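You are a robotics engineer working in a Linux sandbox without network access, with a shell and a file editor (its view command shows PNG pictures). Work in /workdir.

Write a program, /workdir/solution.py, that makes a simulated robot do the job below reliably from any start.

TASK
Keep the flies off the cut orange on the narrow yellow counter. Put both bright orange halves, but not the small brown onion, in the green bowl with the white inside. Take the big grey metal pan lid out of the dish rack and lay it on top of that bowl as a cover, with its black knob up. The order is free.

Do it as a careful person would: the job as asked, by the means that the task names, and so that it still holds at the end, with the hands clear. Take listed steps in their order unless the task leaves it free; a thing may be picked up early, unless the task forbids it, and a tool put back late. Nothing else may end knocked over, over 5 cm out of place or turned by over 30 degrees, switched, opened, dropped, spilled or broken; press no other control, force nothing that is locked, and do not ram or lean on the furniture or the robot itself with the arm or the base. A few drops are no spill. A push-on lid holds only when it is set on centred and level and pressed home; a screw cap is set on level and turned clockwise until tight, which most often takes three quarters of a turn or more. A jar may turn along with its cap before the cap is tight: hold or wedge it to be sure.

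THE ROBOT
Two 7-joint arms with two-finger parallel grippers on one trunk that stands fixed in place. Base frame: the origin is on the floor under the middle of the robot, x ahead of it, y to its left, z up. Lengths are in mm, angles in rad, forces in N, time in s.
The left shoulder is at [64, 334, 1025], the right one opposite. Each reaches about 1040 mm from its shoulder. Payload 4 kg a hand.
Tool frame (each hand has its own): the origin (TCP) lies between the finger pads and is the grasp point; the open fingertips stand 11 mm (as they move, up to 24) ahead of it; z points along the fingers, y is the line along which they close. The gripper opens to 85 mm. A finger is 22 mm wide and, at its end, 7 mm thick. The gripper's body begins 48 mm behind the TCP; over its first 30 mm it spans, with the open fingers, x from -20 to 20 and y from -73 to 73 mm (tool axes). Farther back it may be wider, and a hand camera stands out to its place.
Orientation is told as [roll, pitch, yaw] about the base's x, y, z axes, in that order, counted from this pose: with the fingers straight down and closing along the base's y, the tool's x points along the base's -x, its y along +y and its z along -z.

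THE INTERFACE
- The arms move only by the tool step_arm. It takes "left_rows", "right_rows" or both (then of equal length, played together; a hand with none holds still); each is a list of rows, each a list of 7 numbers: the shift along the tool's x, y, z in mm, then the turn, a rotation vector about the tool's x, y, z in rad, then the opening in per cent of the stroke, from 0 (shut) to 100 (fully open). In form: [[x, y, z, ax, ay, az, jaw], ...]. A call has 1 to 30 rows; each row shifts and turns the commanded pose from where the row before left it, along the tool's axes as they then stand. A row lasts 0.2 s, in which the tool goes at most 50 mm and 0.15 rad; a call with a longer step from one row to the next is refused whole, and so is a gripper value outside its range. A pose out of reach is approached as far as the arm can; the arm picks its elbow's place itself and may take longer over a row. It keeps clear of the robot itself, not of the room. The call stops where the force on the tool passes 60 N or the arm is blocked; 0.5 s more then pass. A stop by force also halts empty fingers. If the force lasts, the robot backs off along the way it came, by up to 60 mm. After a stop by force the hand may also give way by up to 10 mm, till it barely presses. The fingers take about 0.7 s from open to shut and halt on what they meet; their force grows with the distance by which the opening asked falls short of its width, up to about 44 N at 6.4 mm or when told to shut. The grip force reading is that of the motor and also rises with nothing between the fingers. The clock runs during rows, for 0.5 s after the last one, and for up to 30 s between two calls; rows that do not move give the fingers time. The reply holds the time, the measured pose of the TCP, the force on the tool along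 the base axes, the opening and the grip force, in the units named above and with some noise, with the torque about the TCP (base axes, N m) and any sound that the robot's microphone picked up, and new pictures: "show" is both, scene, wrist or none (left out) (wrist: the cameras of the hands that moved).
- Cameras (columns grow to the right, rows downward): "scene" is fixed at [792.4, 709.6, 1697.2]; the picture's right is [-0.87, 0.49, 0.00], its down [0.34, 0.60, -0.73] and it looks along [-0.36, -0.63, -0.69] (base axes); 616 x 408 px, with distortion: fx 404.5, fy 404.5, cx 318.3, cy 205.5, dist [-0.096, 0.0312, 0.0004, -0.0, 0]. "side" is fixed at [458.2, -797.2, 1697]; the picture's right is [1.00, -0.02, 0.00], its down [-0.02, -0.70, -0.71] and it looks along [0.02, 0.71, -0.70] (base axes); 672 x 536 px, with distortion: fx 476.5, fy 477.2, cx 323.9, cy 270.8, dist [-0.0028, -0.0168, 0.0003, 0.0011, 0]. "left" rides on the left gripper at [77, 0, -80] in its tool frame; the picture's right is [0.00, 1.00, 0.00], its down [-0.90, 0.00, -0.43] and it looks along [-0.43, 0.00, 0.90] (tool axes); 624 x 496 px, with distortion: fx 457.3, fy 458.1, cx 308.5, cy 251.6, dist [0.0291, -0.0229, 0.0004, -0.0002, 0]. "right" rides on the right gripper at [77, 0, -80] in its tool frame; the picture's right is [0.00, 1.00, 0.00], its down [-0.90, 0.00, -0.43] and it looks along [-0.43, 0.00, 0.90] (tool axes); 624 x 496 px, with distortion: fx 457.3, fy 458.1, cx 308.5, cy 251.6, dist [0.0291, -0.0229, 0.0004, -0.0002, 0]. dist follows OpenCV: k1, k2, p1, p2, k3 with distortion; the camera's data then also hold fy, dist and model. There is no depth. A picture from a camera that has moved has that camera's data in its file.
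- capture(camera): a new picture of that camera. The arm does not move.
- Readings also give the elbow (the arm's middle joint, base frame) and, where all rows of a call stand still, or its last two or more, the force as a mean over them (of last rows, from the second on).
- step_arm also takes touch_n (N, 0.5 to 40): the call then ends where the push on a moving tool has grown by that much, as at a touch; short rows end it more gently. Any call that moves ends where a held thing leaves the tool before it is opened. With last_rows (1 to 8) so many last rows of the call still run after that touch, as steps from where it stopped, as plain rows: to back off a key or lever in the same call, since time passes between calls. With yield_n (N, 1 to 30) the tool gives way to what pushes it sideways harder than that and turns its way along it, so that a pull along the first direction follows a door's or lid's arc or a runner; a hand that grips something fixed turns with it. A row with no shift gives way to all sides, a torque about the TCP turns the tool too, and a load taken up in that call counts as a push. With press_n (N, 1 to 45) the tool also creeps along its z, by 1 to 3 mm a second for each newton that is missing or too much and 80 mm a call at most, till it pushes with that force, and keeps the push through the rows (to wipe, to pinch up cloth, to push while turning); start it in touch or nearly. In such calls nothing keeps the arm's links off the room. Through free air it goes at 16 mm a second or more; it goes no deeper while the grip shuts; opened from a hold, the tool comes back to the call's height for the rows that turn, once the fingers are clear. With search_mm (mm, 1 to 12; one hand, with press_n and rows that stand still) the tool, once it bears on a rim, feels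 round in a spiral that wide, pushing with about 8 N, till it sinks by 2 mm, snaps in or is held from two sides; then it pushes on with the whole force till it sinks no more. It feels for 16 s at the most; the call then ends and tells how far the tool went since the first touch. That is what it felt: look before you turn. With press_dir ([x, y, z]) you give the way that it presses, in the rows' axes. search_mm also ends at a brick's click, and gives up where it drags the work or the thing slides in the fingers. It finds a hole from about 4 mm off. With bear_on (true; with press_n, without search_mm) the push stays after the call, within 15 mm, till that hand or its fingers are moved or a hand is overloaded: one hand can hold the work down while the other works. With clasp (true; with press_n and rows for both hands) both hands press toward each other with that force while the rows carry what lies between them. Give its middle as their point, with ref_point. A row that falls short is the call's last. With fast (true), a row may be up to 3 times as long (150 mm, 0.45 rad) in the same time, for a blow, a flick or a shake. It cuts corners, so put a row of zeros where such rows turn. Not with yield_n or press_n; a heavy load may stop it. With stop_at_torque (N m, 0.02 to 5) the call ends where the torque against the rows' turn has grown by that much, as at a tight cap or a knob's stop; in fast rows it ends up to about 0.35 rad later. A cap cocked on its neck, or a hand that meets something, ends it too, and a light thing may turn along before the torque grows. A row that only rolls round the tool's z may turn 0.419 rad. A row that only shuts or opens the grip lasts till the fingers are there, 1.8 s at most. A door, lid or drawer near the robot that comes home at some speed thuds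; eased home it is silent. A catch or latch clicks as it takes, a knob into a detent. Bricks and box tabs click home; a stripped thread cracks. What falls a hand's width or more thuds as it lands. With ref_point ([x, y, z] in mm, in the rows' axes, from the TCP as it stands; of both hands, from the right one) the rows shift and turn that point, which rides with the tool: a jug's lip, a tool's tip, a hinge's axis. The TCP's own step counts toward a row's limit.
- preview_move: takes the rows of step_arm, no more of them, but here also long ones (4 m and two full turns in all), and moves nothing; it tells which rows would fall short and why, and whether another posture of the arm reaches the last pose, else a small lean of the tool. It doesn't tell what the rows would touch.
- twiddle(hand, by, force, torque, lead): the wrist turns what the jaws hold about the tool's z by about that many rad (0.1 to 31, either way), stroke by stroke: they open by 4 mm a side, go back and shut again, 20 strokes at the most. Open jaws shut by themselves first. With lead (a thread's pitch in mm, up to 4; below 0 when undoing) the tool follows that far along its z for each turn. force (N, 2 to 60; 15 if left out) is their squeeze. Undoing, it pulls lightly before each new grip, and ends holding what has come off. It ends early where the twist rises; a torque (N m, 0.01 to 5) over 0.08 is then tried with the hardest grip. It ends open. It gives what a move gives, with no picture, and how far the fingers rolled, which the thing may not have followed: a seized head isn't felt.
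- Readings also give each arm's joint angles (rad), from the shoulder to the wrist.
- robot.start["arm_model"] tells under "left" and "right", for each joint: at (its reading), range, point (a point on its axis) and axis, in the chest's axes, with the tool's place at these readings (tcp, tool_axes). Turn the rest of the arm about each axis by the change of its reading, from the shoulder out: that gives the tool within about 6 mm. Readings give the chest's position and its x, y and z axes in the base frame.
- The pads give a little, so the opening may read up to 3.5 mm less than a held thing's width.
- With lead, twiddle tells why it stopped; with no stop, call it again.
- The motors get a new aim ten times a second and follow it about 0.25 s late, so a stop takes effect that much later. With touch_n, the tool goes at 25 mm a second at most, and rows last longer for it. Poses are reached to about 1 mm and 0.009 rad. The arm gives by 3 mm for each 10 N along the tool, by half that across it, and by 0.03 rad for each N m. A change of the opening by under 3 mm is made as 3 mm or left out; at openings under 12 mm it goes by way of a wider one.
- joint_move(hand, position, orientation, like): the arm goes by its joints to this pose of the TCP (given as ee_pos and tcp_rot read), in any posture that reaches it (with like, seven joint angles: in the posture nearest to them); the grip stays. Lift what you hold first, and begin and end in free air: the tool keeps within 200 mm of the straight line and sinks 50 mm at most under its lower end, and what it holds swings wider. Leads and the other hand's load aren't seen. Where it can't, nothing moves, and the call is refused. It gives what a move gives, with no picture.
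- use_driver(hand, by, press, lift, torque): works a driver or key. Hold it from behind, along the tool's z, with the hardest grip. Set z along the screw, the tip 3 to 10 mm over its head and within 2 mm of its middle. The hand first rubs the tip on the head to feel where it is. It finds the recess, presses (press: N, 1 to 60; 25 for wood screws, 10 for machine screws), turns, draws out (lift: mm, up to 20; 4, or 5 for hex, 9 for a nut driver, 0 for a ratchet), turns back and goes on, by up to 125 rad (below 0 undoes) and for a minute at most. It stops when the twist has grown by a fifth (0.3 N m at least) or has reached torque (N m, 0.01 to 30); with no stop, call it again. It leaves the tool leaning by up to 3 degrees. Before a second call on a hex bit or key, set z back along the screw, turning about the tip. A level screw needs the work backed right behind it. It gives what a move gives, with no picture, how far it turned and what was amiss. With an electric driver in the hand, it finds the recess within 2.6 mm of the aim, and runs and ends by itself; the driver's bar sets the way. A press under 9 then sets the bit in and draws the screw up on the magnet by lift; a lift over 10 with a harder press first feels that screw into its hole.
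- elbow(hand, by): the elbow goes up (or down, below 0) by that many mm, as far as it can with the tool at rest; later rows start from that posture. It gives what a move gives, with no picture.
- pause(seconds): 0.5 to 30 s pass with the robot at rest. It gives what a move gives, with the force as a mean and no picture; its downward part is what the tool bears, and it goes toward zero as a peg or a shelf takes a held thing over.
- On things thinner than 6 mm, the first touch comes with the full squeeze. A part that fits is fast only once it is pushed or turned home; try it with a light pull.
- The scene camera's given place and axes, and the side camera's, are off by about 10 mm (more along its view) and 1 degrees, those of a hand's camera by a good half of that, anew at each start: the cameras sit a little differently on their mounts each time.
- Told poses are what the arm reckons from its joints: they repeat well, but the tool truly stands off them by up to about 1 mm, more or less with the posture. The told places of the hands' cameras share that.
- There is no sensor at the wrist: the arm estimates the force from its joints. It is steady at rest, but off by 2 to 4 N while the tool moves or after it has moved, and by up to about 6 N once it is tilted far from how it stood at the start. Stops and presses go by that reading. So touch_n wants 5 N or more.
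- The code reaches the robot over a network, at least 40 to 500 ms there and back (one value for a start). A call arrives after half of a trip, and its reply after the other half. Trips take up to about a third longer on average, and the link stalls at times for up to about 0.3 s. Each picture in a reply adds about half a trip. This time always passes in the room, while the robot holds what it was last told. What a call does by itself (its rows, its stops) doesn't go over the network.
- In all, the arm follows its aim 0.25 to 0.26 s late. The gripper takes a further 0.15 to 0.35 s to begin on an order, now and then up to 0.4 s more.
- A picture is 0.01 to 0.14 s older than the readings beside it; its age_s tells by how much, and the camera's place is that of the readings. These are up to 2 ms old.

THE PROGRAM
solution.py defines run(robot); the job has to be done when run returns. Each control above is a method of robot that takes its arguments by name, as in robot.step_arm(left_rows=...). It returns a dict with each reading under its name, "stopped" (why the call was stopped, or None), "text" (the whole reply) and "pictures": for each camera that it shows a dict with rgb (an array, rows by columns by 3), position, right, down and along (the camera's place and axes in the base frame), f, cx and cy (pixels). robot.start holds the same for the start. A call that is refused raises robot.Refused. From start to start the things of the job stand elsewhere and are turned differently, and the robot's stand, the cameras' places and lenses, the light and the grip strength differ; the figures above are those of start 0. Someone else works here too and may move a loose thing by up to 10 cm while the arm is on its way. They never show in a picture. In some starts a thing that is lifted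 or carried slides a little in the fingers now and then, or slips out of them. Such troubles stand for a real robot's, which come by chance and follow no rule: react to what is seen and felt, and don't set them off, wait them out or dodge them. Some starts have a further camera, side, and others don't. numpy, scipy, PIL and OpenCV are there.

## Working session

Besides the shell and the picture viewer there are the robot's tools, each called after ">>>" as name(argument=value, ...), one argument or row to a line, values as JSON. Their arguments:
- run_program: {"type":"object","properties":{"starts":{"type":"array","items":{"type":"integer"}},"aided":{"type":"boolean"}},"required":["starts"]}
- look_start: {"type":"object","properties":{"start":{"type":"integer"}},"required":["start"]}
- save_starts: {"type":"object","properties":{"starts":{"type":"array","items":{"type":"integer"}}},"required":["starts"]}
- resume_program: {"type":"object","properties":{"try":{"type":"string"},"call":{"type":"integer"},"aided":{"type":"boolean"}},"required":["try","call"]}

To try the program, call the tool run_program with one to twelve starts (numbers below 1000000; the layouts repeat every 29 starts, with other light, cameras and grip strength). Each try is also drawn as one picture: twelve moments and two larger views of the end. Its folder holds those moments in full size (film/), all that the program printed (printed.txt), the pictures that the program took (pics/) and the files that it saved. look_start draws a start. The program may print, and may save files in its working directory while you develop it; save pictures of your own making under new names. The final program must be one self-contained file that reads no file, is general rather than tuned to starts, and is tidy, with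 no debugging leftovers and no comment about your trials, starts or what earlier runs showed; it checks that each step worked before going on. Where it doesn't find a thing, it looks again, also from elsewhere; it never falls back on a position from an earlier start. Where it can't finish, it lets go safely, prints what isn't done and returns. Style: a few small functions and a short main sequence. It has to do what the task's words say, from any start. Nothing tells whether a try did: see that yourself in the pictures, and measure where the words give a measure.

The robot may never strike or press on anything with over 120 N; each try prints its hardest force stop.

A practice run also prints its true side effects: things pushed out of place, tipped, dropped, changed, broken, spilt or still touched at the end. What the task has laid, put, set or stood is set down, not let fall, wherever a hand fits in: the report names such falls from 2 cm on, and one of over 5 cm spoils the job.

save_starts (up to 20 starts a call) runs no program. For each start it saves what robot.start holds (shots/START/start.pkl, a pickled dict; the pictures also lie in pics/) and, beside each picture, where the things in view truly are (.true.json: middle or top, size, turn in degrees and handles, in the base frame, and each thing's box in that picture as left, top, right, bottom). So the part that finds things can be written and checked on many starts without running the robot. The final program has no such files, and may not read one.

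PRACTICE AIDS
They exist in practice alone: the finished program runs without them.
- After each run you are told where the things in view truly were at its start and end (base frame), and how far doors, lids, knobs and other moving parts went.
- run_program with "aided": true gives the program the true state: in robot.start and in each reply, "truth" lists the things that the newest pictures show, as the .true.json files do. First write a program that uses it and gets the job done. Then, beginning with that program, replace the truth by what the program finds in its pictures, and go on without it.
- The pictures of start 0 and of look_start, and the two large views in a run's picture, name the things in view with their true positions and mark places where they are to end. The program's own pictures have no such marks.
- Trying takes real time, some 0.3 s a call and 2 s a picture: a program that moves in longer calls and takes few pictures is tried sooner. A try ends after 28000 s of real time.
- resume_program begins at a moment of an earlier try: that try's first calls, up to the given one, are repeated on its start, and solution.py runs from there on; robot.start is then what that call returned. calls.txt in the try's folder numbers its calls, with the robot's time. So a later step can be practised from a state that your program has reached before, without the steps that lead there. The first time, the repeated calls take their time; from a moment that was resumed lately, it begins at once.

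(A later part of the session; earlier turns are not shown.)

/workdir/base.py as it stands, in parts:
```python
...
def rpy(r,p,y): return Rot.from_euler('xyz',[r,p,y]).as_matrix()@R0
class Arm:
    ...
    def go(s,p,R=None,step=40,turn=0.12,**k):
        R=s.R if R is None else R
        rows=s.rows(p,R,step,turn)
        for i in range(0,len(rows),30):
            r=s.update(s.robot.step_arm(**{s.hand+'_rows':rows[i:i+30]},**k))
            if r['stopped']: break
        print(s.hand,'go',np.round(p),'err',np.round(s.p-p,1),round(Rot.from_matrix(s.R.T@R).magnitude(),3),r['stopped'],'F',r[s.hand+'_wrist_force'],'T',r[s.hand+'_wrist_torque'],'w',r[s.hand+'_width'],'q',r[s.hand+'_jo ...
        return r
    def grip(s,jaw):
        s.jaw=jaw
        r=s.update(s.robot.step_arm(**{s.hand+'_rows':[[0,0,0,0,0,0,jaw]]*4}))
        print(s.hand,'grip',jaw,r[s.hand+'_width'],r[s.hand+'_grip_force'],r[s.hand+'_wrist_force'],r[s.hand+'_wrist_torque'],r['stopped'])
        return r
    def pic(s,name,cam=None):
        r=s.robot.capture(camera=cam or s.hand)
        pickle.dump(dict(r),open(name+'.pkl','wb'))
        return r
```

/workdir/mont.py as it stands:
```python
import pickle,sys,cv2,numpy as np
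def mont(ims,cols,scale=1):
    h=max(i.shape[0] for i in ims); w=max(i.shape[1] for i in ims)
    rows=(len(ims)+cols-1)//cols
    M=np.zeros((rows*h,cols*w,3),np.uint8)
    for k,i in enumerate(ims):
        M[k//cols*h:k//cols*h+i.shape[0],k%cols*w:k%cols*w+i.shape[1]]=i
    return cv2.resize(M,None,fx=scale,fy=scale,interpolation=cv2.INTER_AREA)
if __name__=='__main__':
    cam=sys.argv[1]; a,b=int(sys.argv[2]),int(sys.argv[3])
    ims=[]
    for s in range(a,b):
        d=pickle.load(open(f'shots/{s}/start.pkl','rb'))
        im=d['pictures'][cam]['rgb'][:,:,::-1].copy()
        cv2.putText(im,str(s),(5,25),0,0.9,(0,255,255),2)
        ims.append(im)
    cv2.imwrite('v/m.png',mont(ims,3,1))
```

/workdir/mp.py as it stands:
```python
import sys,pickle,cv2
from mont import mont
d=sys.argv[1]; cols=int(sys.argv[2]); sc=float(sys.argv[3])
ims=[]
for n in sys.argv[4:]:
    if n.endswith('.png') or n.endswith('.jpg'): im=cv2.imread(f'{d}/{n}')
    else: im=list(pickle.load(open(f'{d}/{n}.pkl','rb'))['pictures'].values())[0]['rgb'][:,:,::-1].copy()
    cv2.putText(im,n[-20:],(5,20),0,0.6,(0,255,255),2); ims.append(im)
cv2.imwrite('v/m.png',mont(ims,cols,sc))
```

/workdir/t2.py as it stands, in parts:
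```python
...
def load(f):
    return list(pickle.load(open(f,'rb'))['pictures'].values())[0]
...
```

View /workdir/v/m.png

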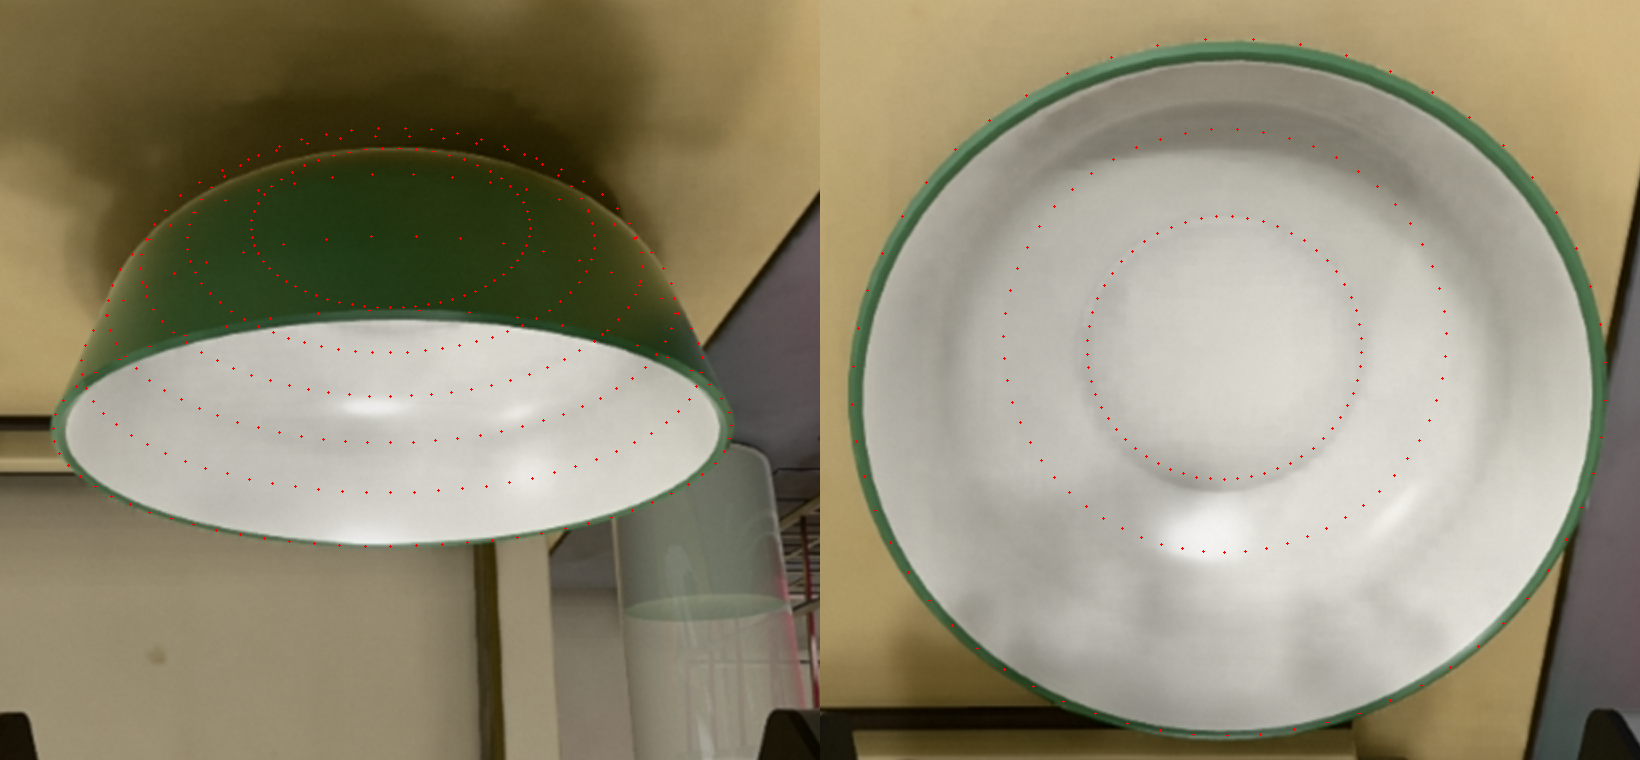

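```bash
cd /workdir; cat >> base.py <<'E'
d=np.radians
def tr(r,*names):
    for t in r.get('truth',[]):
        if t['name'] in names: print('   ',t['name'],t['centre'],t['yaw'],t['tilt'],t['foot_top_z'],t.get('handles',''))
E
sed -i "s/'T',r\[s.hand+'_wrist_torque'\],'w'/'w'/; s/,r\['stopped'\],'F'/,(r['stopped'] or '')[:70],'F'/" base.py
cat base.py > solution.py; cat >> solution.py <<'E'
def run(robot):
    L,R=Arm(robot,'left'),Arm(robot,'right')
    O=[np.array(t['centre']) for t in robot.start['truth'] if t['name']=='orange half']
    B=[np.array(t['centre']) for t in robot.start['truth'] if t['name']=='enamel bowl'][0]
    L.go([400,400,1200])
    for k,(o,yaw) in enumerate(zip(O,(-90,-270))):
        G=rpy(0,0,d(-90))
        R.jaw=100
        R.go([o[0],o[1],1000],G)
        R.go([o[0],o[1],912.5],G,step=15)
        R.grip(0); tr(R.pic(f'g{k}'),'orange half')
        R.go([o[0],o[1],1020],G,step=20); tr(R.pic(f'h{k}'),'orange half')
        if k: 
            R.go([540,-300,1050],rpy(0,0,d(-180))); R.go([B[0],-250,1050],rpy(0,0,d(-270)))
        t=d(35); P=rpy(0,t,d(yaw)); u=np.array([0,1. if k==0 else -1,0])
        C=np.r_[B[:2],895+26]+36*u; tcp=C-17.5*P[:,2]
        R.go(tcp+[0,0,80],P); tr(R.pic(f'i{k}'),'orange half')
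        R.go(tcp+[0,0,15],P,step=15); tr(R.pic(f'j{k}'),'orange half','enamel bowl')
        R.go(tcp+[0,0,-8],P,step=2,touch_n=5); tr(R.pic(f'k{k}'),'orange half','enamel bowl'); R.pic(f's{k}','scene')
        R.grip(94); tr(R.pic(f'l{k}'),'orange half','enamel bowl')
        R.go(R.p-P[:,2]*30+[0,0,20],P,step=10)
        R.go(np.r_[B[:2],1080],rpy(0,0,d(yaw))); tr(R.pic(f'm{k}'),'orange half','enamel bowl')
E
```

```text
(no output)
```

>>> run_program(
  starts=[0],
  aided=true,
)

```text
start 0: the program ran to its end; ended at 59 s after 39 calls; force stops 0; side effects: orange half broken; orange half broken; picture: runs/005_start0/film.png
truly, at the start (base frame, mm): orange half middle [600.0, -339.0, 914.0], turned -68.0 degrees; enamel bowl middle [564.0, -142.0, 925.0], turned 179.0 degrees; orange half middle [580.0, -461.0, 914.0], turned -119.0 degrees; pan lid middle [605.0, 365.0, 1030.0], turned 180.0 degrees; salad bowl middle [705.0, 145.0, 1002.0], turned 0.0 degrees; dish soap bottle middle [735.0, -12.0, 1026.0], turned 0.0 degrees; mixing bowl middle [705.0, 145.0, 962.0], turned 0.0 degrees
truly, at the end (base frame, mm): orange half middle [560.0, -142.0, 921.0], turned -60.0 degrees; enamel bowl middle [564.0, -145.0, 925.0], turned 179.0 degrees; orange half middle [603.0, -147.0, 938.0], turned 57.0 degrees; pan lid middle [605.0, 365.0, 1030.0], turned 180.0 degrees; dish soap bottle middle [735.0, -12.0, 1026.0], turned 0.0 degrees; left hutch door middle [726.0, -403.0, 1199.0], slid to 0.0 (shut 0.0, open 500.0); salad bowl middle [705.0, 145.0, 1002.0], turned 0.0 degrees; mixing bowl middle [705.0, 145.0, 962.0], turned 0.0 degrees; counter drawer middle [644.0, -347.0, 751.0], slid to 45.0 (shut 0.0, open 312.0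); platter middle [800.0, 493.0, 1053.0], turned 0.0 degrees
truly, parts that move: left hutch door slides from 0 (shut) to 500 (open) mm: 0 at the start, 0 to 0 on the way, 0 at the end; counter drawer slides from 0 (shut) to 312 (open) mm: 45 at the start, 45 to 45 on the way, 45 at the end
1.325, 2.367] t 33.7
right grip 0 60.0 33.9 [-0.9, 1.2, 3.8] [0.1, -0.01, -0.1] None
    orange half [561.0, -147.0, 921.0] -60.0 0 [902.0, 940.0] 
    orange half [579.0, -461.0, 914.0] -119.0 0 [895.0, 934.0] 
right go [ 580. -461. 1020.] err [-0.6  0.2 -1.9] 0.004  F [0.6, -0.4, -1.8] w 55.9 q [0.278, 0.737, 1.114, 1.196, -0.644, 1.567, 2.278] t 39.1
    orange half [561.0, -147.0, 921.0] -60.0 0 [902.0, 940.0] 
    orange half [579.0, -461.0, 1015.0] -118.0 0 [996.0, 1035.0] 
right go [ 540 -300 1050] err [ 0.4  0.6 -0.1] 0.004  F [-0.5, 0.4, -0.2] w 55.9 q [0.787, 0.806, 1.587, 1.342, -0.82, 1.738, 0.625] t 42.9
right go [ 564. -250. 1050.] err [-0.1 -0.9 -0.4] 0.008  F [-0.8, 1.5, -0.7] w 55.9 q [0.805, 0.85, 1.557, 1.229, -0.874, 1.782, -1.066] t 46.5
right go [ 564. -168. 1015.] err [0.4 1.  0.6] 0.006  F [-1.4, 1.9, 0.5] w 55.9 q [1.058, 1.178, 1.689, 0.979, -0.663, 1.829, -1.405] t 48.4
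    orange half [561.0, -147.0, 921.0] -60.0 0 [902.0, 940.0] 
    orange half [564.0, -169.0, 1013.0] 57.0 35 [969.0, 1058.0] 
right go [ 564. -168.  950.] err [ 0.4  0.6 15.7] 0.01  F [-4.2, 3.7, 28.5] w 55.9 q [1.093, 1.248, 1.669, 1.084, -0.702, 1.731, -1.41] t 50.5
    orange half [561.0, -147.0, 921.0] -59.0 0 [902.0, 940.0] 
    enamel bowl [564.0, -144.0, 925.0] 179.0 0 [895.0, 956.0] 
    orange half [565.0, -175.0, 965.0] 62.0 14 [934.0, 996.0] 
right go [ 564. -168.  927.] err [ 0.5  1.6 39. ] 0.004 stopped in row 3 (right hand): the force on the tool changed by as muc F [-3.4, 4.3, 4.0] w 55.9 q [1.091, 1.241, 1.66, 1.08, -0.696, 1.735, -1.412] t 52.3
    orange half [561.0, -147.0, 921.0] -59.0 0 [902.0, 940.0] 
    enamel bowl [564.0, -144.0, 925.0] 179.0 0 [895.0, 956.0] 
    orange half [565.0, -175.0, 965.0] 62.0 12 [937.0, 994.0] 
right grip 94 80.0 0.1 [-1.7, 1.5, 0.0] [0.27, 0.04, -0.13] None
    orange half [560.0, -142.0, 921.0] -60.0 0 [902.0, 940.0] 
    enamel bowl [564.0, -145.0, 925.0] 179.0 0 [895.0, 956.0] 
    orange half [579.0, -182.0, 942.0] 40.0 68 [888.0, 997.0] 
right go [ 564. -150. 1010.] err [ 0.  -0.1  0.4] 0.006  F [-2.3, 2.0, -1.3] w 80.0 q [1.066, 1.182, 1.662, 0.946, -0.66, 1.84, -1.449] t 57.0
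right go [ 564. -142. 1080.] err [ 0.5 -0.6 -0.4] 0.005  F [0.7, 0.0, 0.2] w 80.0 q [0.881, 0.812, 1.407, 1.007, -0.836, 1.847, -1.408] t 58.9
    orange half [560.0, -142.0, 921.0] -60.0 0 [902.0, 940.0] 
    enamel bowl [564.0, -145.0, 925.0] 179.0 0 [895.0, 956.0] 
    orange half [603.0, -147.0, 938.0] 57.0 70 [883.0, 994.0]
```

```bash
cd /workdir; head -24 runs/005_start0/printed.txt | cut -c1-230;  python3 mp.py runs/005_start0 4 0.7 g0 h0 j0 k0 l0 m0 k1 m1
```

```text
left go [ 400  400 1200] err [0.4 0.2 0.7] 0.003  F [-0.5, -1.6, 0.4] w 85.2 q [-1.133, 0.272, -1.286, 1.237, 0.267, 1.813, 3.061] t 3.9
right go [ 600. -339. 1000.] err [ 0.4 -0.4  0.4] 0.008  F [-0.3, 0.2, 0.2] w 85.2 q [0.518, 0.784, 1.162, 1.213, -0.702, 1.562, 2.084] t 7.5
right go [ 600. -339.  912.] err [ 0.1  0.1 -0.2] 0.012  F [0.6, 0.6, 1.6] w 85.2 q [0.545, 0.86, 1.121, 1.405, -0.784, 1.342, 2.171] t 9.4
right grip 0 58.8 41.1 [-0.1, 0.9, 5.1] [0.02, 0.15, 0.11] None
    orange half [599.0, -339.0, 914.0] -68.0 1 [895.0, 934.0] 
    orange half [580.0, -461.0, 914.0] -119.0 0 [895.0, 933.0] 
right go [ 600. -339. 1020.] err [-0.3 -0.5 -2.5] 0.008  F [0.6, 0.5, -1.6] w 55.9 q [0.515, 0.754, 1.15, 1.19, -0.677, 1.576, 2.073] t 14.1
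    orange half [600.0, -340.0, 1017.0] -68.0 1 [997.0, 1036.0] 
    orange half [580.0, -461.0, 914.0] -119.0 0 [895.0, 933.0] 
right go [ 564. -116. 1015.] err [0.8 1.  0.7] 0.004  F [0.5, -0.1, -1.7] w 55.9 q [0.607, 0.667, 0.953, 1.445, -1.112, 1.569, 2.026] t 16.4
    orange half [565.0, -115.0, 1015.0] -64.0 35 [972.0, 1058.0] 
    orange half [580.0, -461.0, 914.0] -119.0 0 [895.0, 933.0] 
right go [ 564. -116.  950.] err [ 0.6 -0.5 -0.6] 0.005  F [1.5, 0.3, -1.2] w 54.0 q [0.599, 0.74, 0.916, 1.553, -1.169, 1.468, 2.161] t 19.0
    orange half [564.0, -117.0, 948.0] -62.0 35 [904.0, 991.0] 
    enamel bowl [564.0, -142.0, 925.0] 179.0 0 [895.0, 956.0] 
    orange half [580.0, -461.0, 914.0] -119.0 0 [895.0, 933.0] 
right go [ 564. -116.  927.] err [-0.3 -0.3 13.3] 0.006 stopped in row 8 (right hand): the force on the tool changed by as muc F [1.7, 0.6, 0.3] w 54.4 q [0.595, 0.749, 0.904, 1.569, -1.176, 1.45, 2.178] t 21.7
    orange half [564.0, -116.0, 939.0] -62.0 35 [895.0, 982.0] 
    enamel bowl [564.0, -142.0, 925.0] 179.0 0 [895.0, 956.0] 
    orange half [580.0, -461.0, 914.0] -119.0 0 [895.0, 933.0] 
right grip 94 80.4 0.2 [0.8, 1.2, 0.2] [-0.25, 0.17, 0.32] None
    orange half [561.0, -147.0, 921.0] -60.0 0 [902.0, 940.0] 
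    enamel bowl [564.0, -144.0, 925.0] 179.0 0 [895.0, 956.0] 
    orange half [580.0, -461.0, 914.0] -119.0 0 [895.0, 933.0] 
```

View /workdir/v/m.png

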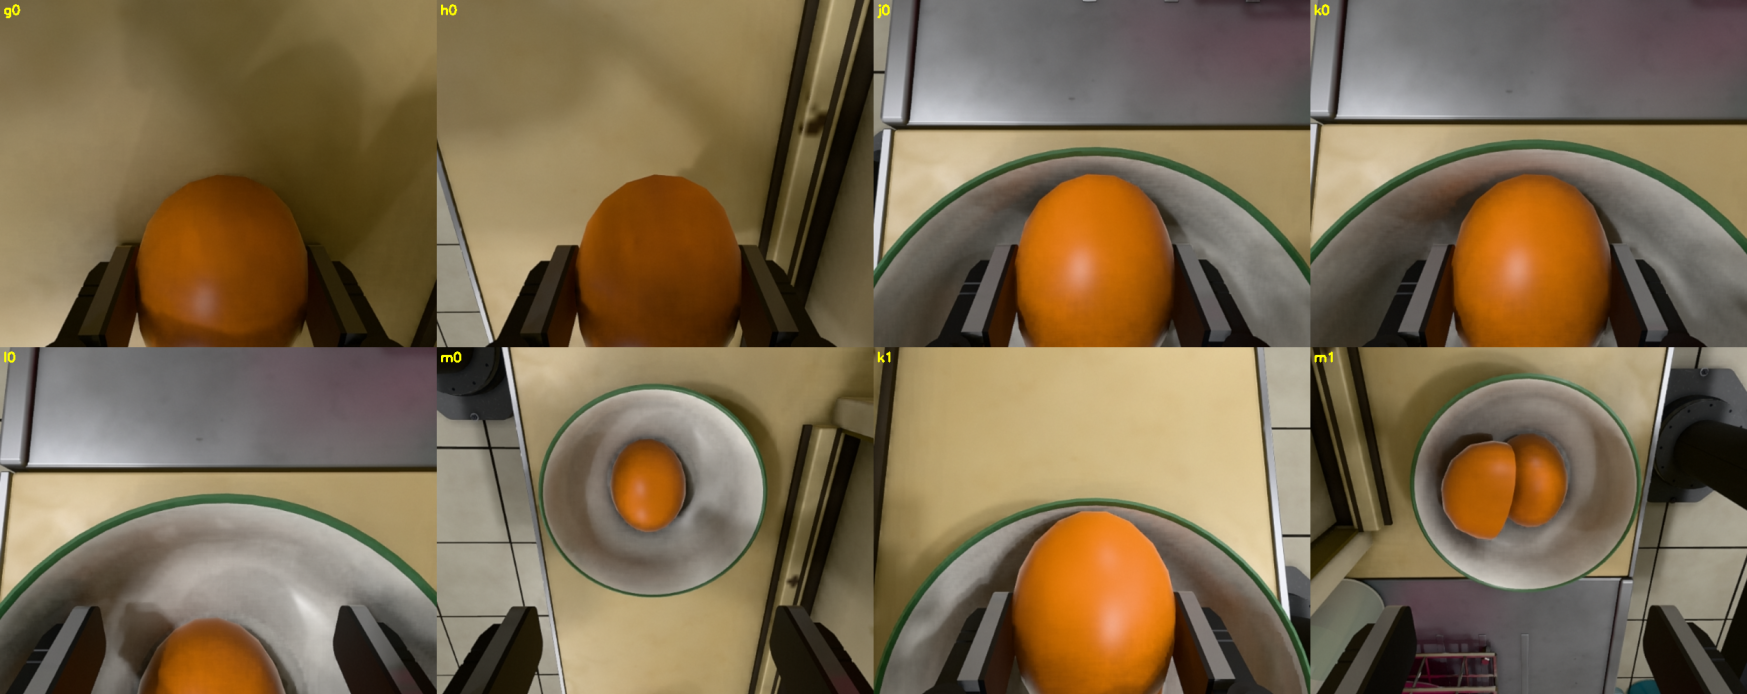

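```bash
cd /workdir; cat > opt.py <<'E'
import numpy as np
from scipy.optimize import minimize
prof=np.array([(0,7),(34,7),(45,12),(55,19),(62,30),(67,45),(71,61),(80,100)],float)
segs=[]
for a,b in zip(prof[:-1],prof[1:]):
    t=(b-a)/np.linalg.norm(b-a); n=np.array([-t[1],t[0]]); segs.append((n,n@a))
N=np.array([s[0] for s in segs]); Dd=np.array([s[1] for s in segs])
r=37.
def sup(c,a,U):
    k=U@a; return U@c+r*np.where(k>=0,1,np.sqrt(np.maximum(1-k*k,1e-9)))
az=np.linspace(0,2*np.pi,36,endpoint=False)
UB=np.array([[-n[0]*np.cos(p),-n[0]*np.sin(p),-n[1]] for n in N for p in az]); DB=np.repeat(-Dd,len(az))
def ax(t,p): return np.array([np.sin(t)*np.cos(p),np.sin(t)*np.sin(p),np.cos(t)])
def cons(x):
    c1,a1,c2,a2,u,h=x[:3],ax(*x[3:5]),x[5:8],ax(*x[8:10]),ax(*x[10:12])[None],x[12]
    Z=np.array([[0,0,1.]])
    return np.r_[DB-sup(c1,a1,UB),DB-sup(c2,a2,UB),h-sup(c1,a1,Z),h-sup(c2,a2,Z),-(sup(c1,a1,u)+sup(c2,a2,-u))]
rng=np.random.default_rng(0); out=[]
for i in range(150):
    x=np.r_[-30,0,35,rng.uniform(0,3.1),rng.uniform(0,6.3),30,0,35,rng.uniform(0,3.1),rng.uniform(0,6.3),rng.uniform(.5,2.5),rng.uniform(-1,1),80]
    s=minimize(lambda x:x[12],x,constraints={'type':'ineq','fun':cons},method='SLSQP',options={'maxiter':300})
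    if cons(s.x).min()>-.05: out.append(s.x)
out.sort(key=lambda x:x[12]); last=0
for x in out:
    if x[12]-last>.15:
        last=x[12]; print(round(x[12],1),np.round(x[:3]),np.round(ax(*x[3:5]),2),np.round(x[5:8]),np.round(ax(*x[8:10]),2))
E
python3 opt.py | head -20
```

```text
58.0 [25. -7. 44.] [ 0.37 -0.1  -0.93] [-31.   8.  58.] [-0. -0. -1.]
59.7 [-31.  -3.  23.] [0.42 0.04 0.9 ] [33.  3. 60.] [-0.  0. -1.]
62.5 [24. 25. 26.] [-0.35 -0.36  0.87] [-22. -25.  60.] [-0.02 -0.06 -1.  ]
63.4 [-27.   2.  44.] [-0.51  0.05 -0.86] [ 3. -0. 26.] [ 0.51 -0.05  0.86]
64.5 [-37.  -3.  27.] [0.55 0.05 0.83] [37.  3. 27.] [-0.55 -0.05  0.83]
66.3 [-28.   2.  45.] [-0.57  0.05 -0.82] [39. -3. 29.] [-0.6   0.05  0.8 ]
70.2 [-44.  -4.  33.] [0.7  0.06 0.71] [ 8.  1. 33.] [0.7  0.06 0.71]
70.6 [-45.   4.  34.] [ 0.72 -0.06  0.7 ] [15. -1. 34.] [ 0.58 -0.05  0.81]
76.8 [-17.   1.  40.] [-0.88  0.08  0.46] [37. -3. 77.] [ 0.  0. -1.]
77.6 [-37.  -3.  78.] [-0. -0. -1.] [37.  3. 78.] [ 0. -0. -1.]
81.0 [-21.  -0.  44.] [-0. -0.  1.] [26.  0. 44.] [ 0. -0. -1.]
82.4 [0. 0. 8.] [-0. -0.  1.] [-5. -1. 45.] [-0. -0.  1.]
```

```bash
cd /workdir; sed -i "s/,'q',r\[s.hand+'_joint angles'\],'t',r\['clock'\])/,r[s.hand+'_grip_force'],'q7',r[s.hand+'_joint angles'][6])/" base.py
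cat base.py > solution.py; cat >> solution.py <<'E'
def near(r,p):
    t=min([t for t in r['truth'] if t['name']=='orange half'],key=lambda t:np.linalg.norm(np.array(t['centre'])-p))
    print('     ',t['centre'],t['size'],t['yaw'],t['tilt'],'rel',np.round(np.array(t['centre'])-p,1))
def run(robot):
    L,R=Arm(robot,'left'),Arm(robot,'right')
    O=sorted([np.array(t['centre']) for t in robot.start['truth'] if t['name']=='orange half'],key=lambda o:-o[1])
    W={-339:(72,70),-333:(68,66),-278:(64,62)}[int(O[0][1])]
    L.go([400,300,1200])
    for k,(o,w) in enumerate(zip(O,W)):
        print('WIDTH',w)
        G=rpy(0,0,d(-90))
        R.jaw=100
        R.go([o[0],o[1],1000],G)
        R.go([o[0],o[1],911.5+(74-w)*.25],G,step=15)
        R.grip(w/.85); R.grip(w/.85)
        R.go([o[0],o[1],960],G,step=10); near(R.pic(f'h{k}'),R.p)
        for t in (30,55,0):
            R.go([o[0],o[1],960+t/3],rpy(0,d(t),d(-90))); near(R.pic(f'i{k}_{t}'),R.p)
        R.go([o[0],o[1],914],G,step=10); R.grip(100)
        R.go([o[0],o[1],1000],G); near(R.pic(f'j{k}'),R.p)
E
```

```text
(no output)
```

>>> run_program(
  starts=[0,2,11],
  aided=true,
)

```text
start 0: the program ran to its end; ended at 49 s after 33 calls; force stops 0; side effects: none; picture: runs/006_start0/film.png
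truly, at the start (base frame, mm): orange half middle [600.0, -339.0, 914.0], turned -68.0 degrees; enamel bowl middle [564.0, -142.0, 925.0], turned 179.0 degrees; orange half middle [580.0, -461.0, 914.0], turned -119.0 degrees; pan lid middle [605.0, 365.0, 1030.0], turned 180.0 degrees; salad bowl middle [705.0, 145.0, 1002.0], turned 0.0 degrees; dish soap bottle middle [735.0, -12.0, 1026.0], turned 0.0 degrees; mixing bowl middle [705.0, 145.0, 962.0], turned 0.0 degrees
truly, at the end (base frame, mm): orange half middle [600.0, -339.0, 914.0], turned -68.0 degrees; enamel bowl middle [564.0, -142.0, 925.0], turned 179.0 degrees; orange half middle [582.0, -460.0, 914.0], turned -118.0 degrees; pan lid middle [605.0, 365.0, 1030.0], turned 180.0 degrees; onion middle [563.0, -571.0, 921.0], turned 0.0 degrees; counter drawer middle [644.0, -347.0, 751.0], slid to 45.0 (shut 0.0, open 312.0); left hutch door middle [726.0, -403.0, 1199.0], slid to 0.0 (shut 0.0, open 500.0); salad bowl middle [705.0, 145.0, 1002.0], turned 0.0 degrees; mixing bowl middle [705.0, 145.0, 962.0], turned 0.0 degrees
truly, parts that move: left hutch door slides from 0 (shut) to 500 (open) mm: 0 at the start, 0 to 0 on the way, 0 at the end; counter drawer slides from 0 (shut) to 312 (open) mm: 45 at the start, 45 to 45 on the way, 45 at the end
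117 72.5 0.4 [-0.7, -0.1, 0.4] [-0.1, -0.11, 0.08] None
right go [ 600. -339.  960.] err [-0.4 -0.3  0.8] 0.0  F [-0.9, 1.0, 0.4] w 72.5 0.0 q7 2.117
      [600.0, -339.0, 914.0] [74.0, 74.0, 38.0] -68.0 0 rel [  0.4   0.3 -46.8]
right go [ 600. -339.  970.] err [ 0.   0.1 -0.6] 0.004  F [2.2, 0.8, -0.9] w 72.5 0.1 q7 2.318
      [600.0, -339.0, 914.0] [74.0, 74.0, 38.0] -68.0 0 rel [  0.   -0.1 -55.4]
right go [ 600. -339.  978.] err [0.4 0.7 0.2] 0.006  F [2.2, -1.4, -1.5] w 72.5 0.2 q7 2.356
      [600.0, -339.0, 914.0] [74.0, 74.0, 38.0] -68.0 0 rel [ -0.4  -0.7 -64.5]
right go [ 600. -339.  960.] err [ 0.4 -0.7 -0.5] 0.011  F [0.0, 1.6, 1.2] w 72.0 0.1 q7 2.012
      [600.0, -339.0, 914.0] [74.0, 74.0, 38.0] -68.0 0 rel [ -0.4   0.7 -45.5]
right go [ 600. -339.  914.] err [ 0.   0.7 -0.7] 0.004  F [-0.3, 1.5, 0.3] w 72.5 0.0 q7 2.042
right grip 100 85.2 0.1 [-0.8, 1.6, 0.4] [-0.15, 0.12, -0.07] None
right go [ 600. -339. 1000.] err [ 0.3 -0.2  0. ] 0.004  F [-0.2, 1.4, 0.7] w 85.2 0.0 q7 1.988
      [600.0, -339.0, 914.0] [74.0, 74.0, 38.0] -68.0 0 rel [ -0.3   0.2 -86. ]
WIDTH 70
right go [ 580. -461. 1000.] err [-0.4 -1.1  0.3] 0.002  F [-0.6, 0.3, 1.5] w 85.2 0.0 q7 2.225
right go [ 580. -461.  912.] err [-0.1  1.   0. ] 0.003  F [0.6, 0.2, 1.7] w 85.2 0.1 q7 2.281
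right grip 82.3529411764706 70.8 2.2 [0.4, 1.1, 2.1] [-0.04, -0.03, -0.1] None
right grip 82.3529411764706 70.8 1.9 [0.5, 1.1, 2.2] [-0.02, -0.05, -0.08] None
right go [ 580. -461.  960.] err [-0.1 -0.8 -0.5] 0.003  F [-0.6, 0.6, -0.2] w 70.3 0.0 q7 2.239
      [589.0, -460.0, 914.0] [74.0, 74.0, 38.0] -119.0 0 rel [  9.1   1.8 -45.5]
right go [ 580. -461.  970.] err [ 0.2  0.9 -0.3] 0.003  F [1.1, 0.9, -0.3] w 70.3 0.0 q7 2.386
      [589.0, -460.0, 914.0] [74.0, 74.0, 38.0] -119.0 0 rel [  8.8   0.1 -55.7]
right go [ 580. -461.  978.] err [-0.5 -0.5  0.7] 0.007  F [2.9, -1.3, -1.2] w 70.3 0.0 q7 2.328
      [589.0, -460.0, 914.0] [74.0, 74.0, 38.0] -119.0 0 rel [  9.5   1.5 -65. ]
right go [ 580. -461.  960.] err [1.2 0.6 0.9] 0.007  F [0.2, 0.6, 0.2] w 70.3 0.1 q7 2.096
      [589.0, -460.0, 914.0] [74.0, 74.0, 38.0] -119.0 0 rel [  7.8   0.4 -46.9]
right go [ 580. -461.  914.] err [ 4.3  0.  11.8] 0.026  F [3.5, 2.0, 18.2] w 74.8 13.7 q7 2.117
right grip 100 84.8 0.0 [0.6, -0.8, 0.8] [0.33, 0.2, 0.08] None
right go [ 580. -461. 1000.] err [ -3.3   0.3 -16.1] 0.025  F [-0.8, 0.7, 0.8] w 84.8 0.1 q7 2.066
      [582.0, -460.0, 914.0] [74.0, 74.0, 38.0] -118.0 0 rel [  5.3   0.7 -69.9]

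start 2: the program ran to its end; ended at 45 s after 33 calls; force stops 0; side effects: none; picture: runs/006_start2/film.png
truly, at the start (base frame, mm): orange half middle [617.0, -333.0, 914.0], turned 151.0 degrees; enamel bowl middle [587.0, -74.0, 925.0], turned 131.0 degrees; orange half middle [628.0, -521.0, 914.0], turned -42.0 degrees; pan lid middle [605.0, 465.0, 1030.0], turned 180.0 degrees; onion middle [563.0, -636.0, 921.0], turned 0.0 degrees; dish soap bottle middle [735.0, 88.0, 1026.0], turned 0.0 degrees; salad bowl middle [705.0, 245.0, 1002.0], turned 0.0 degrees; mixing bowl middle [705.0, 245.0, 962.0], turned 0.0 degrees
truly, at the end (base frame, mm): orange half middle [617.0, -333.0, 914.0], turned 151.0 degrees; enamel bowl middle [587.0, -74.0, 925.0], turned 131.0 degrees; orange half middle [628.0, -521.0, 914.0], turned -42.0 degrees; pan lid middle [605.0, 465.0, 1030.0], turned 180.0 degrees; onion middle [563.0, -636.0, 921.0], turned 0.0 degrees; left hutch door middle [726.0, -303.0, 1199.0], slid to 0.0 (shut 0.0, open 500.0); counter drawer middle [644.0, -248.0, 751.0], slid to 45.0 (shut 0.0, open 312.0); salad bowl middle [705.0, 245.0, 1002.0], turned 0.0 degrees; mixing bowl middle [705.0, 245.0, 962.0], turned 0.0 degrees; dish soap bottle middle [735.0, 88.0, 1026.0], turned 0.0 degrees
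truly, parts that move: left hutch door slides from 0 (shut) to 500 (open) mm: 0 at the start, 0 to 0 on the way, 0 at the end; counter drawer slides from 0 (shut) to 312 (open) mm: 45 at the start, 45 to 45 on the way, 45 at the end
-0.3] w 68.0 0.1 q7 -3.063
      [617.0, -333.0, 914.0] [74.0, 74.0, 38.0] 151.0 0 rel [ 109.2   86.9 -142.4]
right go [ 617. -333.  970.] err [-109.6  -87.    85.3] 0.717  F [-0.1, -0.8, 0.2] w 68.0 0.1 q7 -3.063
      [617.0, -333.0, 914.0] [74.0, 74.0, 38.0] 151.0 0 rel [ 109.6   87.  -141.3]
right go [ 617. -333.  978.] err [-109.2  -86.    76.1] 1.066  F [-0.1, 0.0, 0.5] w 68.0 0.1 q7 -3.061
      [617.0, -333.0, 914.0] [74.0, 74.0, 38.0] 151.0 0 rel [ 109.2   86.  -140.4]
right go [ 617. -333.  960.] err [-109.   -85.7   93.2] 0.494  F [-0.1, -1.1, 0.9] w 68.0 0.1 q7 -3.061
      [617.0, -333.0, 914.0] [74.0, 74.0, 38.0] 151.0 0 rel [ 109.    85.7 -139.2]
right go [ 617. -333.  914.] err [-108.8  -85.   137.3] 0.485  F [0.2, 0.0, 1.5] w 68.4 0.1 q7 -3.061
right grip 100 85.2 0.0 [0.1, 0.1, 1.3] [-0.09, 0.02, 0.05] None
right go [ 617. -333. 1000.] err [-108.9  -84.8   50.4] 0.485  F [0.3, -0.2, 1.9] w 85.2 0.0 q7 -3.06
      [617.0, -333.0, 914.0] [74.0, 74.0, 38.0] 151.0 0 rel [ 108.9   84.8 -136.4]
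WIDTH 66
right go [ 628. -521. 1000.] err [-118.2  101.    48.8] 0.48  F [0.9, -0.8, 0.1] w 85.2 0.1 q7 -3.063
right go [ 628. -521.  914.] err [-116.2   96.1  129.1] 0.471  F [-0.6, 1.1, -0.1] w 85.2 0.0 q7 -3.06
right grip 77.64705882352942 66.4 0.1 [-0.6, 1.0, -0.5] [-0.12, -0.02, 0.01] None
right grip 77.64705882352942 66.4 0.1 [-0.6, 1.0, -0.6] [-0.1, -0.02, 0.03] None
right go [ 628. -521.  960.] err [-114.8   93.8   81.1] 0.464  F [-0.8, -0.1, 0.4] w 66.4 0.0 q7 -3.061
      [617.0, -333.0, 914.0] [74.0, 74.0, 38.0] 151.0 0 rel [ 103.8   94.2 -127.1]
right go [ 628. -521.  970.] err [-114.5   92.4   68.9] 0.689  F [0.0, -0.6, -0.3] w 66.4 0.0 q7 -3.061
      [617.0, -333.0, 914.0] [74.0, 74.0, 38.0] 151.0 0 rel [ 103.5   95.6 -124.9]
right go [ 628. -521.  978.] err [-114.    90.8   59.5] 1.046  F [-1.1, 0.5, 0.0] w 66.4 0.0 q7 -3.058
      [617.0, -333.0, 914.0] [74.0, 74.0, 38.0] 151.0 0 rel [ 103.    97.2 -123.8]
right go [ 628. -521.  960.] err [-112.6   88.8   75.4] 0.455  F [0.8, 0.5, 0.5] w 66.4 0.1 q7 -3.067
      [617.0, -333.0, 914.0] [74.0, 74.0, 38.0] 151.0 0 rel [ 101.6   99.2 -121.4]
right go [ 628. -521.  914.] err [-112.1   86.5  119.1] 0.446  F [-0.4, 0.1, 0.4] w 66.4 0.0 q7 -3.063
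right grip 100 85.2 0.1 [-0.1, 0.9, 1.1] [-0.18, 0.07, 0.18] None
right go [ 628. -521. 1000.] err [-111.    85.1   32. ] 0.446  F [-0.1, -0.4, 1.0] w 85.2 0.0 q7 -3.065
      [628.0, -521.0, 914.0] [74.0, 74.0, 38.0] -42.0 0 rel [ 111.   -85.1 -118. ]

start 11: the program ran to its end; ended at 56 s after 33 calls; force stops 0; side effects: none; picture: runs/006_start11/film.png
truly, at the start (base frame, mm): orange half middle [613.0, -278.0, 914.0], turned 114.0 degrees; enamel bowl middle [561.0, -105.0, 925.0], turned 171.0 degrees; orange half middle [583.0, -461.0, 914.0], turned -60.0 degrees; pan lid middle [605.0, 365.0, 1030.0], turned 180.0 degrees; salad bowl middle [705.0, 145.0, 1002.0], turned 0.0 degrees; dish soap bottle middle [735.0, -12.0, 1026.0], turned 0.0 degrees; mixing bowl middle [705.0, 145.0, 962.0], turned 0.0 degrees
truly, at the end (base frame, mm): orange half middle [613.0, -278.0, 914.0], turned 114.0 degrees; enamel bowl middle [561.0, -105.0, 925.0], turned 171.0 degrees; orange half middle [583.0, -461.0, 914.0], turned -60.0 degrees; pan lid middle [605.0, 365.0, 1030.0], turned 180.0 degrees; onion middle [563.0, -588.0, 921.0], turned 0.0 degrees; left hutch door middle [726.0, -403.0, 1199.0], slid to 0.0 (shut 0.0, open 500.0); counter drawer middle [644.0, -347.0, 751.0], slid to 45.0 (shut 0.0, open 312.0); salad bowl middle [705.0, 145.0, 1002.0], turned 0.0 degrees; mixing bowl middle [705.0, 145.0, 962.0], turned 0.0 degrees
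truly, parts that move: left hutch door slides from 0 (shut) to 500 (open) mm: 0 at the start, 0 to 0 on the way, 0 at the end; counter drawer slides from 0 (shut) to 312 (open) mm: 45 at the start, 45 to 45 on the way, 45 at the end
.7 10.3 [2.0, -1.3, 3.1] [0.22, 0.23, 0.06] None
right go [ 613. -278.  960.] err [ 0.5  0.8 -0.7] 0.008  F [-0.3, -0.9, -3.3] w 67.7 10.0 q7 1.983
      [614.0, -278.0, 958.0] [74.0, 74.0, 38.0] 115.0 0 rel [ 0.5 -0.8 -1.3]
right go [ 613. -278.  970.] err [0.1 0.6 0. ] 0.01  F [-0.5, -2.1, -0.6] w 67.7 9.5 q7 2.201
      [613.0, -277.0, 969.0] [74.0, 74.0, 38.0] 117.0 30 rel [-0.1  0.4 -1. ]
right go [ 613. -278.  978.] err [ 0.5 -0.1 -0.7] 0.006  F [0.1, -1.5, -0.5] w 67.7 10.8 q7 2.335
      [613.0, -278.0, 977.0] [74.0, 74.0, 38.0] 129.0 55 rel [-0.5  0.1 -0.6]
right go [ 613. -278.  960.] err [-0.4 -0.6  0.1] 0.005  F [-1.7, -0.9, -0.1] w 67.7 10.0 q7 1.937
      [612.0, -278.0, 958.0] [74.0, 74.0, 38.0] 114.0 0 rel [-0.6  0.6 -2.1]
right go [ 613. -278.  914.] err [-0.4  0.1  1. ] 0.004  F [-0.9, -0.4, 1.8] w 67.7 10.1 q7 1.976
right grip 100 85.1 0.1 [0.2, -0.7, -0.3] [0.17, -0.02, 0.01] None
right go [ 613. -278. 1000.] err [-0.5 -0.9  0.9] 0.004  F [-1.4, -1.5, -2.0] w 85.1 0.0 q7 1.909
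      [613.0, -278.0, 914.0] [74.0, 74.0, 38.0] 114.0 0 rel [  0.5   0.9 -86.9]
WIDTH 62
right go [ 583. -461. 1000.] err [ 0.   0.8 -0.8] 0.005  F [-0.9, -0.1, -0.2] w 85.1 0.0 q7 2.253
right go [ 583. -461.  914.] err [0.  0.3 0.3] 0.004  F [0.1, -0.9, -0.4] w 85.1 0.1 q7 2.321
right grip 72.94117647058823 67.0 16.1 [0.5, -1.5, 0.7] [0.18, 0.09, 0.14] None
right grip 72.94117647058823 67.0 16.1 [0.4, -1.2, 1.5] [0.21, 0.04, 0.16] None
right go [ 583. -461.  960.] err [ 0.1 -0.5 -0.6] 0.003  F [-1.0, -1.9, -3.4] w 66.2 15.2 q7 2.288
      [583.0, -461.0, 958.0] [74.0, 74.0, 38.0] -60.0 0 rel [-0.1  0.5 -1.4]
right go [ 583. -461.  970.] err [ 0.8 -0.1  0.4] 0.003  F [-0.5, -2.0, -0.5] w 66.2 16.4 q7 2.405
      [584.0, -461.0, 969.0] [74.0, 74.0, 38.0] -57.0 30 rel [ 0.2  0.1 -1.4]
right go [ 583. -461.  978.] err [ 0.   0.9 -0.5] 0.003  F [-0.6, -2.5, 0.0] w 66.2 15.6 q7 2.332
      [583.0, -459.0, 977.0] [74.0, 74.0, 38.0] -45.0 55 rel [ 0.   1.1 -0.8]
right go [ 583. -461.  960.] err [-0.6 -0.6  0.3] 0.006  F [-0.9, -1.6, -0.7] w 66.2 15.7 q7 2.108
      [583.0, -462.0, 959.0] [74.0, 74.0, 38.0] -61.0 0 rel [ 0.6 -0.4 -1.3]
right go [ 583. -461.  914.] err [ 0.  -0.3  1.2] 0.005  F [-1.5, -2.4, 1.8] w 67.0 16.1 q7 2.135
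right grip 100 85.1 0.0 [-0.7, -0.6, 0.8] [-0.02, -0.1, 0.02] None
right go [ 583. -461. 1000.] err [-0.4 -1.   0.7] 0.003  F [-0.1, -0.3, 0.1] w 85.1 0.1 q7 2.091
      [583.0, -461.0, 914.0] [74.0, 74.0, 38.0] -60.0 0 rel [  0.4   1.  -86.7]
```

```bash
cd /workdir; python3 - <<'E'
import pickle,numpy as np
for s in range(40):
    d=pickle.load(open(f'shots/{s}/start.pkl','rb'))
    if s<14 or d['right_joint angles'][6]<0: print(s,d['left_joint angles'],d['right_joint angles'])
E
cat >> base.py <<'E'
_log=open('log.txt','w')
def print(*a):
    _log.write(' '.join(map(str,a))+'\n'); _log.flush()
def state(r,B):
    out=[]
    for t in r['truth']:
        c=np.array(t['centre'])-np.r_[B[:2],895]
        if t['name'] in('orange half','enamel bowl','pan lid') and np.linalg.norm(c[:2])<110: out.append(f"{t['name'][:4]} {c.astype(int).tolist()} t{t['tilt']}")
    return ' | '.join(sorted(out))
E
cat base.py > solution.py; cat >> solution.py <<'E'
def run(robot):
    L,R=Arm(robot,'left'),Arm(robot,'right')
    O=[np.array(t['centre']) for t in robot.start['truth'] if t['name']=='orange half']
    B=[np.array(t['centre']) for t in robot.start['truth'] if t['name']=='enamel bowl'][0]
    L.go([400,300,1200])
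    for k,(o,yaw) in enumerate(zip(O,(-90,-270))):
        G=rpy(0,0,d(-90))
        R.jaw=100
        R.go([o[0],o[1],1000],G)
        R.go([o[0],o[1],913.5],G,step=15)
        R.grip(64/.85)
        R.go([o[0],o[1],1020],G,step=20)
        if k: 
            R.go([540,-300,1050],rpy(0,0,d(-180))); R.go([B[0],-250,1050],rpy(0,0,d(-270)))
        t=d(35); P=rpy(0,t,d(yaw)); u=np.array([0,1. if k==0 else -1,0])
        C=np.r_[B[:2],895+28]+36.5*u; tcp=C-20*P[:,2]
        R.go(tcp+[0,0,80],P); R.pic(f'i{k}')
        R.go(tcp+[0,0,12],P,step=15)
        for h in (9,6,4,2,0,-2):
            r=R.go(tcp+[0,0,h],P,step=2); print('   ',h,state(r,B))
        R.pic(f'k{k}')
        for w in (69,73,77):
            r=R.grip(w/.85); print('   ',w,state(r,B))
        r=R.go(R.p-P[:,2]*30+[0,0,10],P,step=5); print('   ',state(r,B))
        R.go(np.r_[B[:2],1080],rpy(0,0,d(yaw))); print('   ',state(R.pic(f'm{k}'),B))
E
```

```text
0 [0.745, 0.271, 0.031, 1.065, -0.007, 1.805, 2.423] [1.412, -0.211, 0.756, 1.389, 0.152, 1.901, 2.524]
1 [0.616, 0.513, -0.068, 0.696, 0.037, 1.932, 2.478] [-0.258, -0.023, 0.044, 1.41, 0.0, 1.754, -2.84]
2 [0.569, 0.138, -0.059, 1.236, 0.009, 1.768, 2.515] [-0.628, 0.094, 0.353, 1.292, -0.033, 1.759, -2.169]
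3 [0.641, 0.578, -0.127, 0.586, 0.077, 1.979, 2.423] [-1.054, 0.365, -1.759, 1.365, 0.37, 1.831, 2.524]
4 [0.546, 0.154, -0.103, 1.218, 0.016, 1.77, 2.496] [0.476, -0.037, 0.005, 1.422, 0.0, 1.756, 2.67]
5 [0.888, 0.403, 0.176, 0.782, -0.075, 1.962, 2.389] [1.367, -0.216, 0.714, 1.297, 0.157, 2.004, 2.543]
6 [0.424, 0.066, -0.127, 1.211, 0.009, 1.866, 2.592] [0.532, 0.028, 0.005, 1.358, -0.002, 1.756, 2.615]
7 [0.756, 0.309, 0.035, 0.913, -0.01, 1.92, 2.416] [1.253, 0.204, 1.845, 1.403, -0.206, 1.791, -2.592]
8 [0.801, 0.421, 0.016, 0.675, -0.007, 2.044, 2.351] [-0.534, 0.091, 0.604, 1.304, -0.052, 1.761, -2.014]
9 [0.675, 0.209, 0.002, 1.148, 0.0, 1.784, 2.466] [1.41, -0.211, 0.754, 1.386, 0.15, 1.906, 2.527]
10 [0.59, 0.15, -0.044, 1.222, 0.007, 1.768, 2.508] [-0.955, 0.379, -1.707, 1.339, 0.389, 1.836, 2.485]
11 [0.644, 0.295, -0.122, 0.916, 0.037, 1.932, 2.393] [1.381, -0.206, 0.737, 1.36, 0.147, 1.932, 2.538]
12 [0.555, 0.244, -0.204, 1.108, 0.051, 1.792, 2.398] [-1.164, 0.394, -1.874, 1.4, 0.391, 1.843, 2.519]
13 [0.731, 0.375, -0.049, 0.721, 0.016, 2.044, 2.374] [1.843, -0.367, 1.176, 1.44, 0.351, 1.833, 2.545]
14 [0.567, 0.211, -0.145, 1.148, 0.031, 1.784, 2.438] [-0.787, 0.094, 0.173, 1.288, -0.016, 1.761, -2.185]
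20 [0.497, 0.147, -0.155, 1.229, 0.023, 1.768, 2.496] [-0.374, 0.113, 0.658, 1.215, -0.072, 1.838, -2.133]
22 [0.698, 0.623, -0.049, 0.499, 0.031, 2.019, 2.419] [-1.138, 0.079, 0.065, 1.306, -0.005, 1.758, -1.939]
26 [0.916, 0.447, 0.131, 0.806, -0.059, 1.892, 2.325] [-0.785, -0.073, -0.311, 1.452, -0.023, 1.759, -2.669]
31 [0.625, 0.26, -0.127, 1.084, 0.033, 1.799, 2.4] [-0.044, 0.131, 1.061, 1.23, -0.122, 1.843, -2.073]
34 [0.651, 0.557, -0.061, 0.621, 0.035, 1.963, 2.454] [-0.113, -0.014, 0.187, 1.321, 0.003, 1.833, -2.841]
36 [0.738, 0.66, 0.024, 0.429, -0.017, 2.051, 2.416] [-0.031, -0.014, 0.237, 1.4, 0.003, 1.754, -2.873]
```

>>> run_program(
  starts=[0],
  aided=true,
)

```text
start 0: the program ran to its end; ended at 70 s after 43 calls; force stops 0; side effects: none; picture: runs/007_start0/film.png
truly, at the start (base frame, mm): orange half middle [600.0, -339.0, 914.0], turned -68.0 degrees; enamel bowl middle [564.0, -142.0, 925.0], turned 179.0 degrees; orange half middle [580.0, -461.0, 914.0], turned -119.0 degrees; pan lid middle [605.0, 365.0, 1030.0], turned 180.0 degrees; salad bowl middle [705.0, 145.0, 1002.0], turned 0.0 degrees; dish soap bottle middle [735.0, -12.0, 1026.0], turned 0.0 degrees; mixing bowl middle [705.0, 145.0, 962.0], turned 0.0 degrees
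truly, at the end (base frame, mm): orange half middle [563.0, -146.0, 921.0], turned -66.0 degrees; enamel bowl middle [564.0, -142.0, 925.0], turned 178.0 degrees; orange half middle [592.0, -408.0, 914.0], turned -118.0 degrees; pan lid middle [605.0, 365.0, 1030.0], turned 180.0 degrees; dish soap bottle middle [735.0, -12.0, 1026.0], turned 0.0 degrees; left hutch door middle [726.0, -403.0, 1199.0], slid to 0.0 (shut 0.0, open 500.0); salad bowl middle [705.0, 145.0, 1002.0], turned 0.0 degrees; mixing bowl middle [705.0, 145.0, 962.0], turned 0.0 degrees; counter drawer middle [644.0, -347.0, 751.0], slid to 45.0 (shut 0.0, open 312.0)
truly, parts that move: left hutch door slides from 0 (shut) to 500 (open) mm: 0 at the start, 0 to 0 on the way, 0 at the end; counter drawer slides from 0 (shut) to 312 (open) mm: 45 at the start, 45 to 45 on the way, 45 at the end
```

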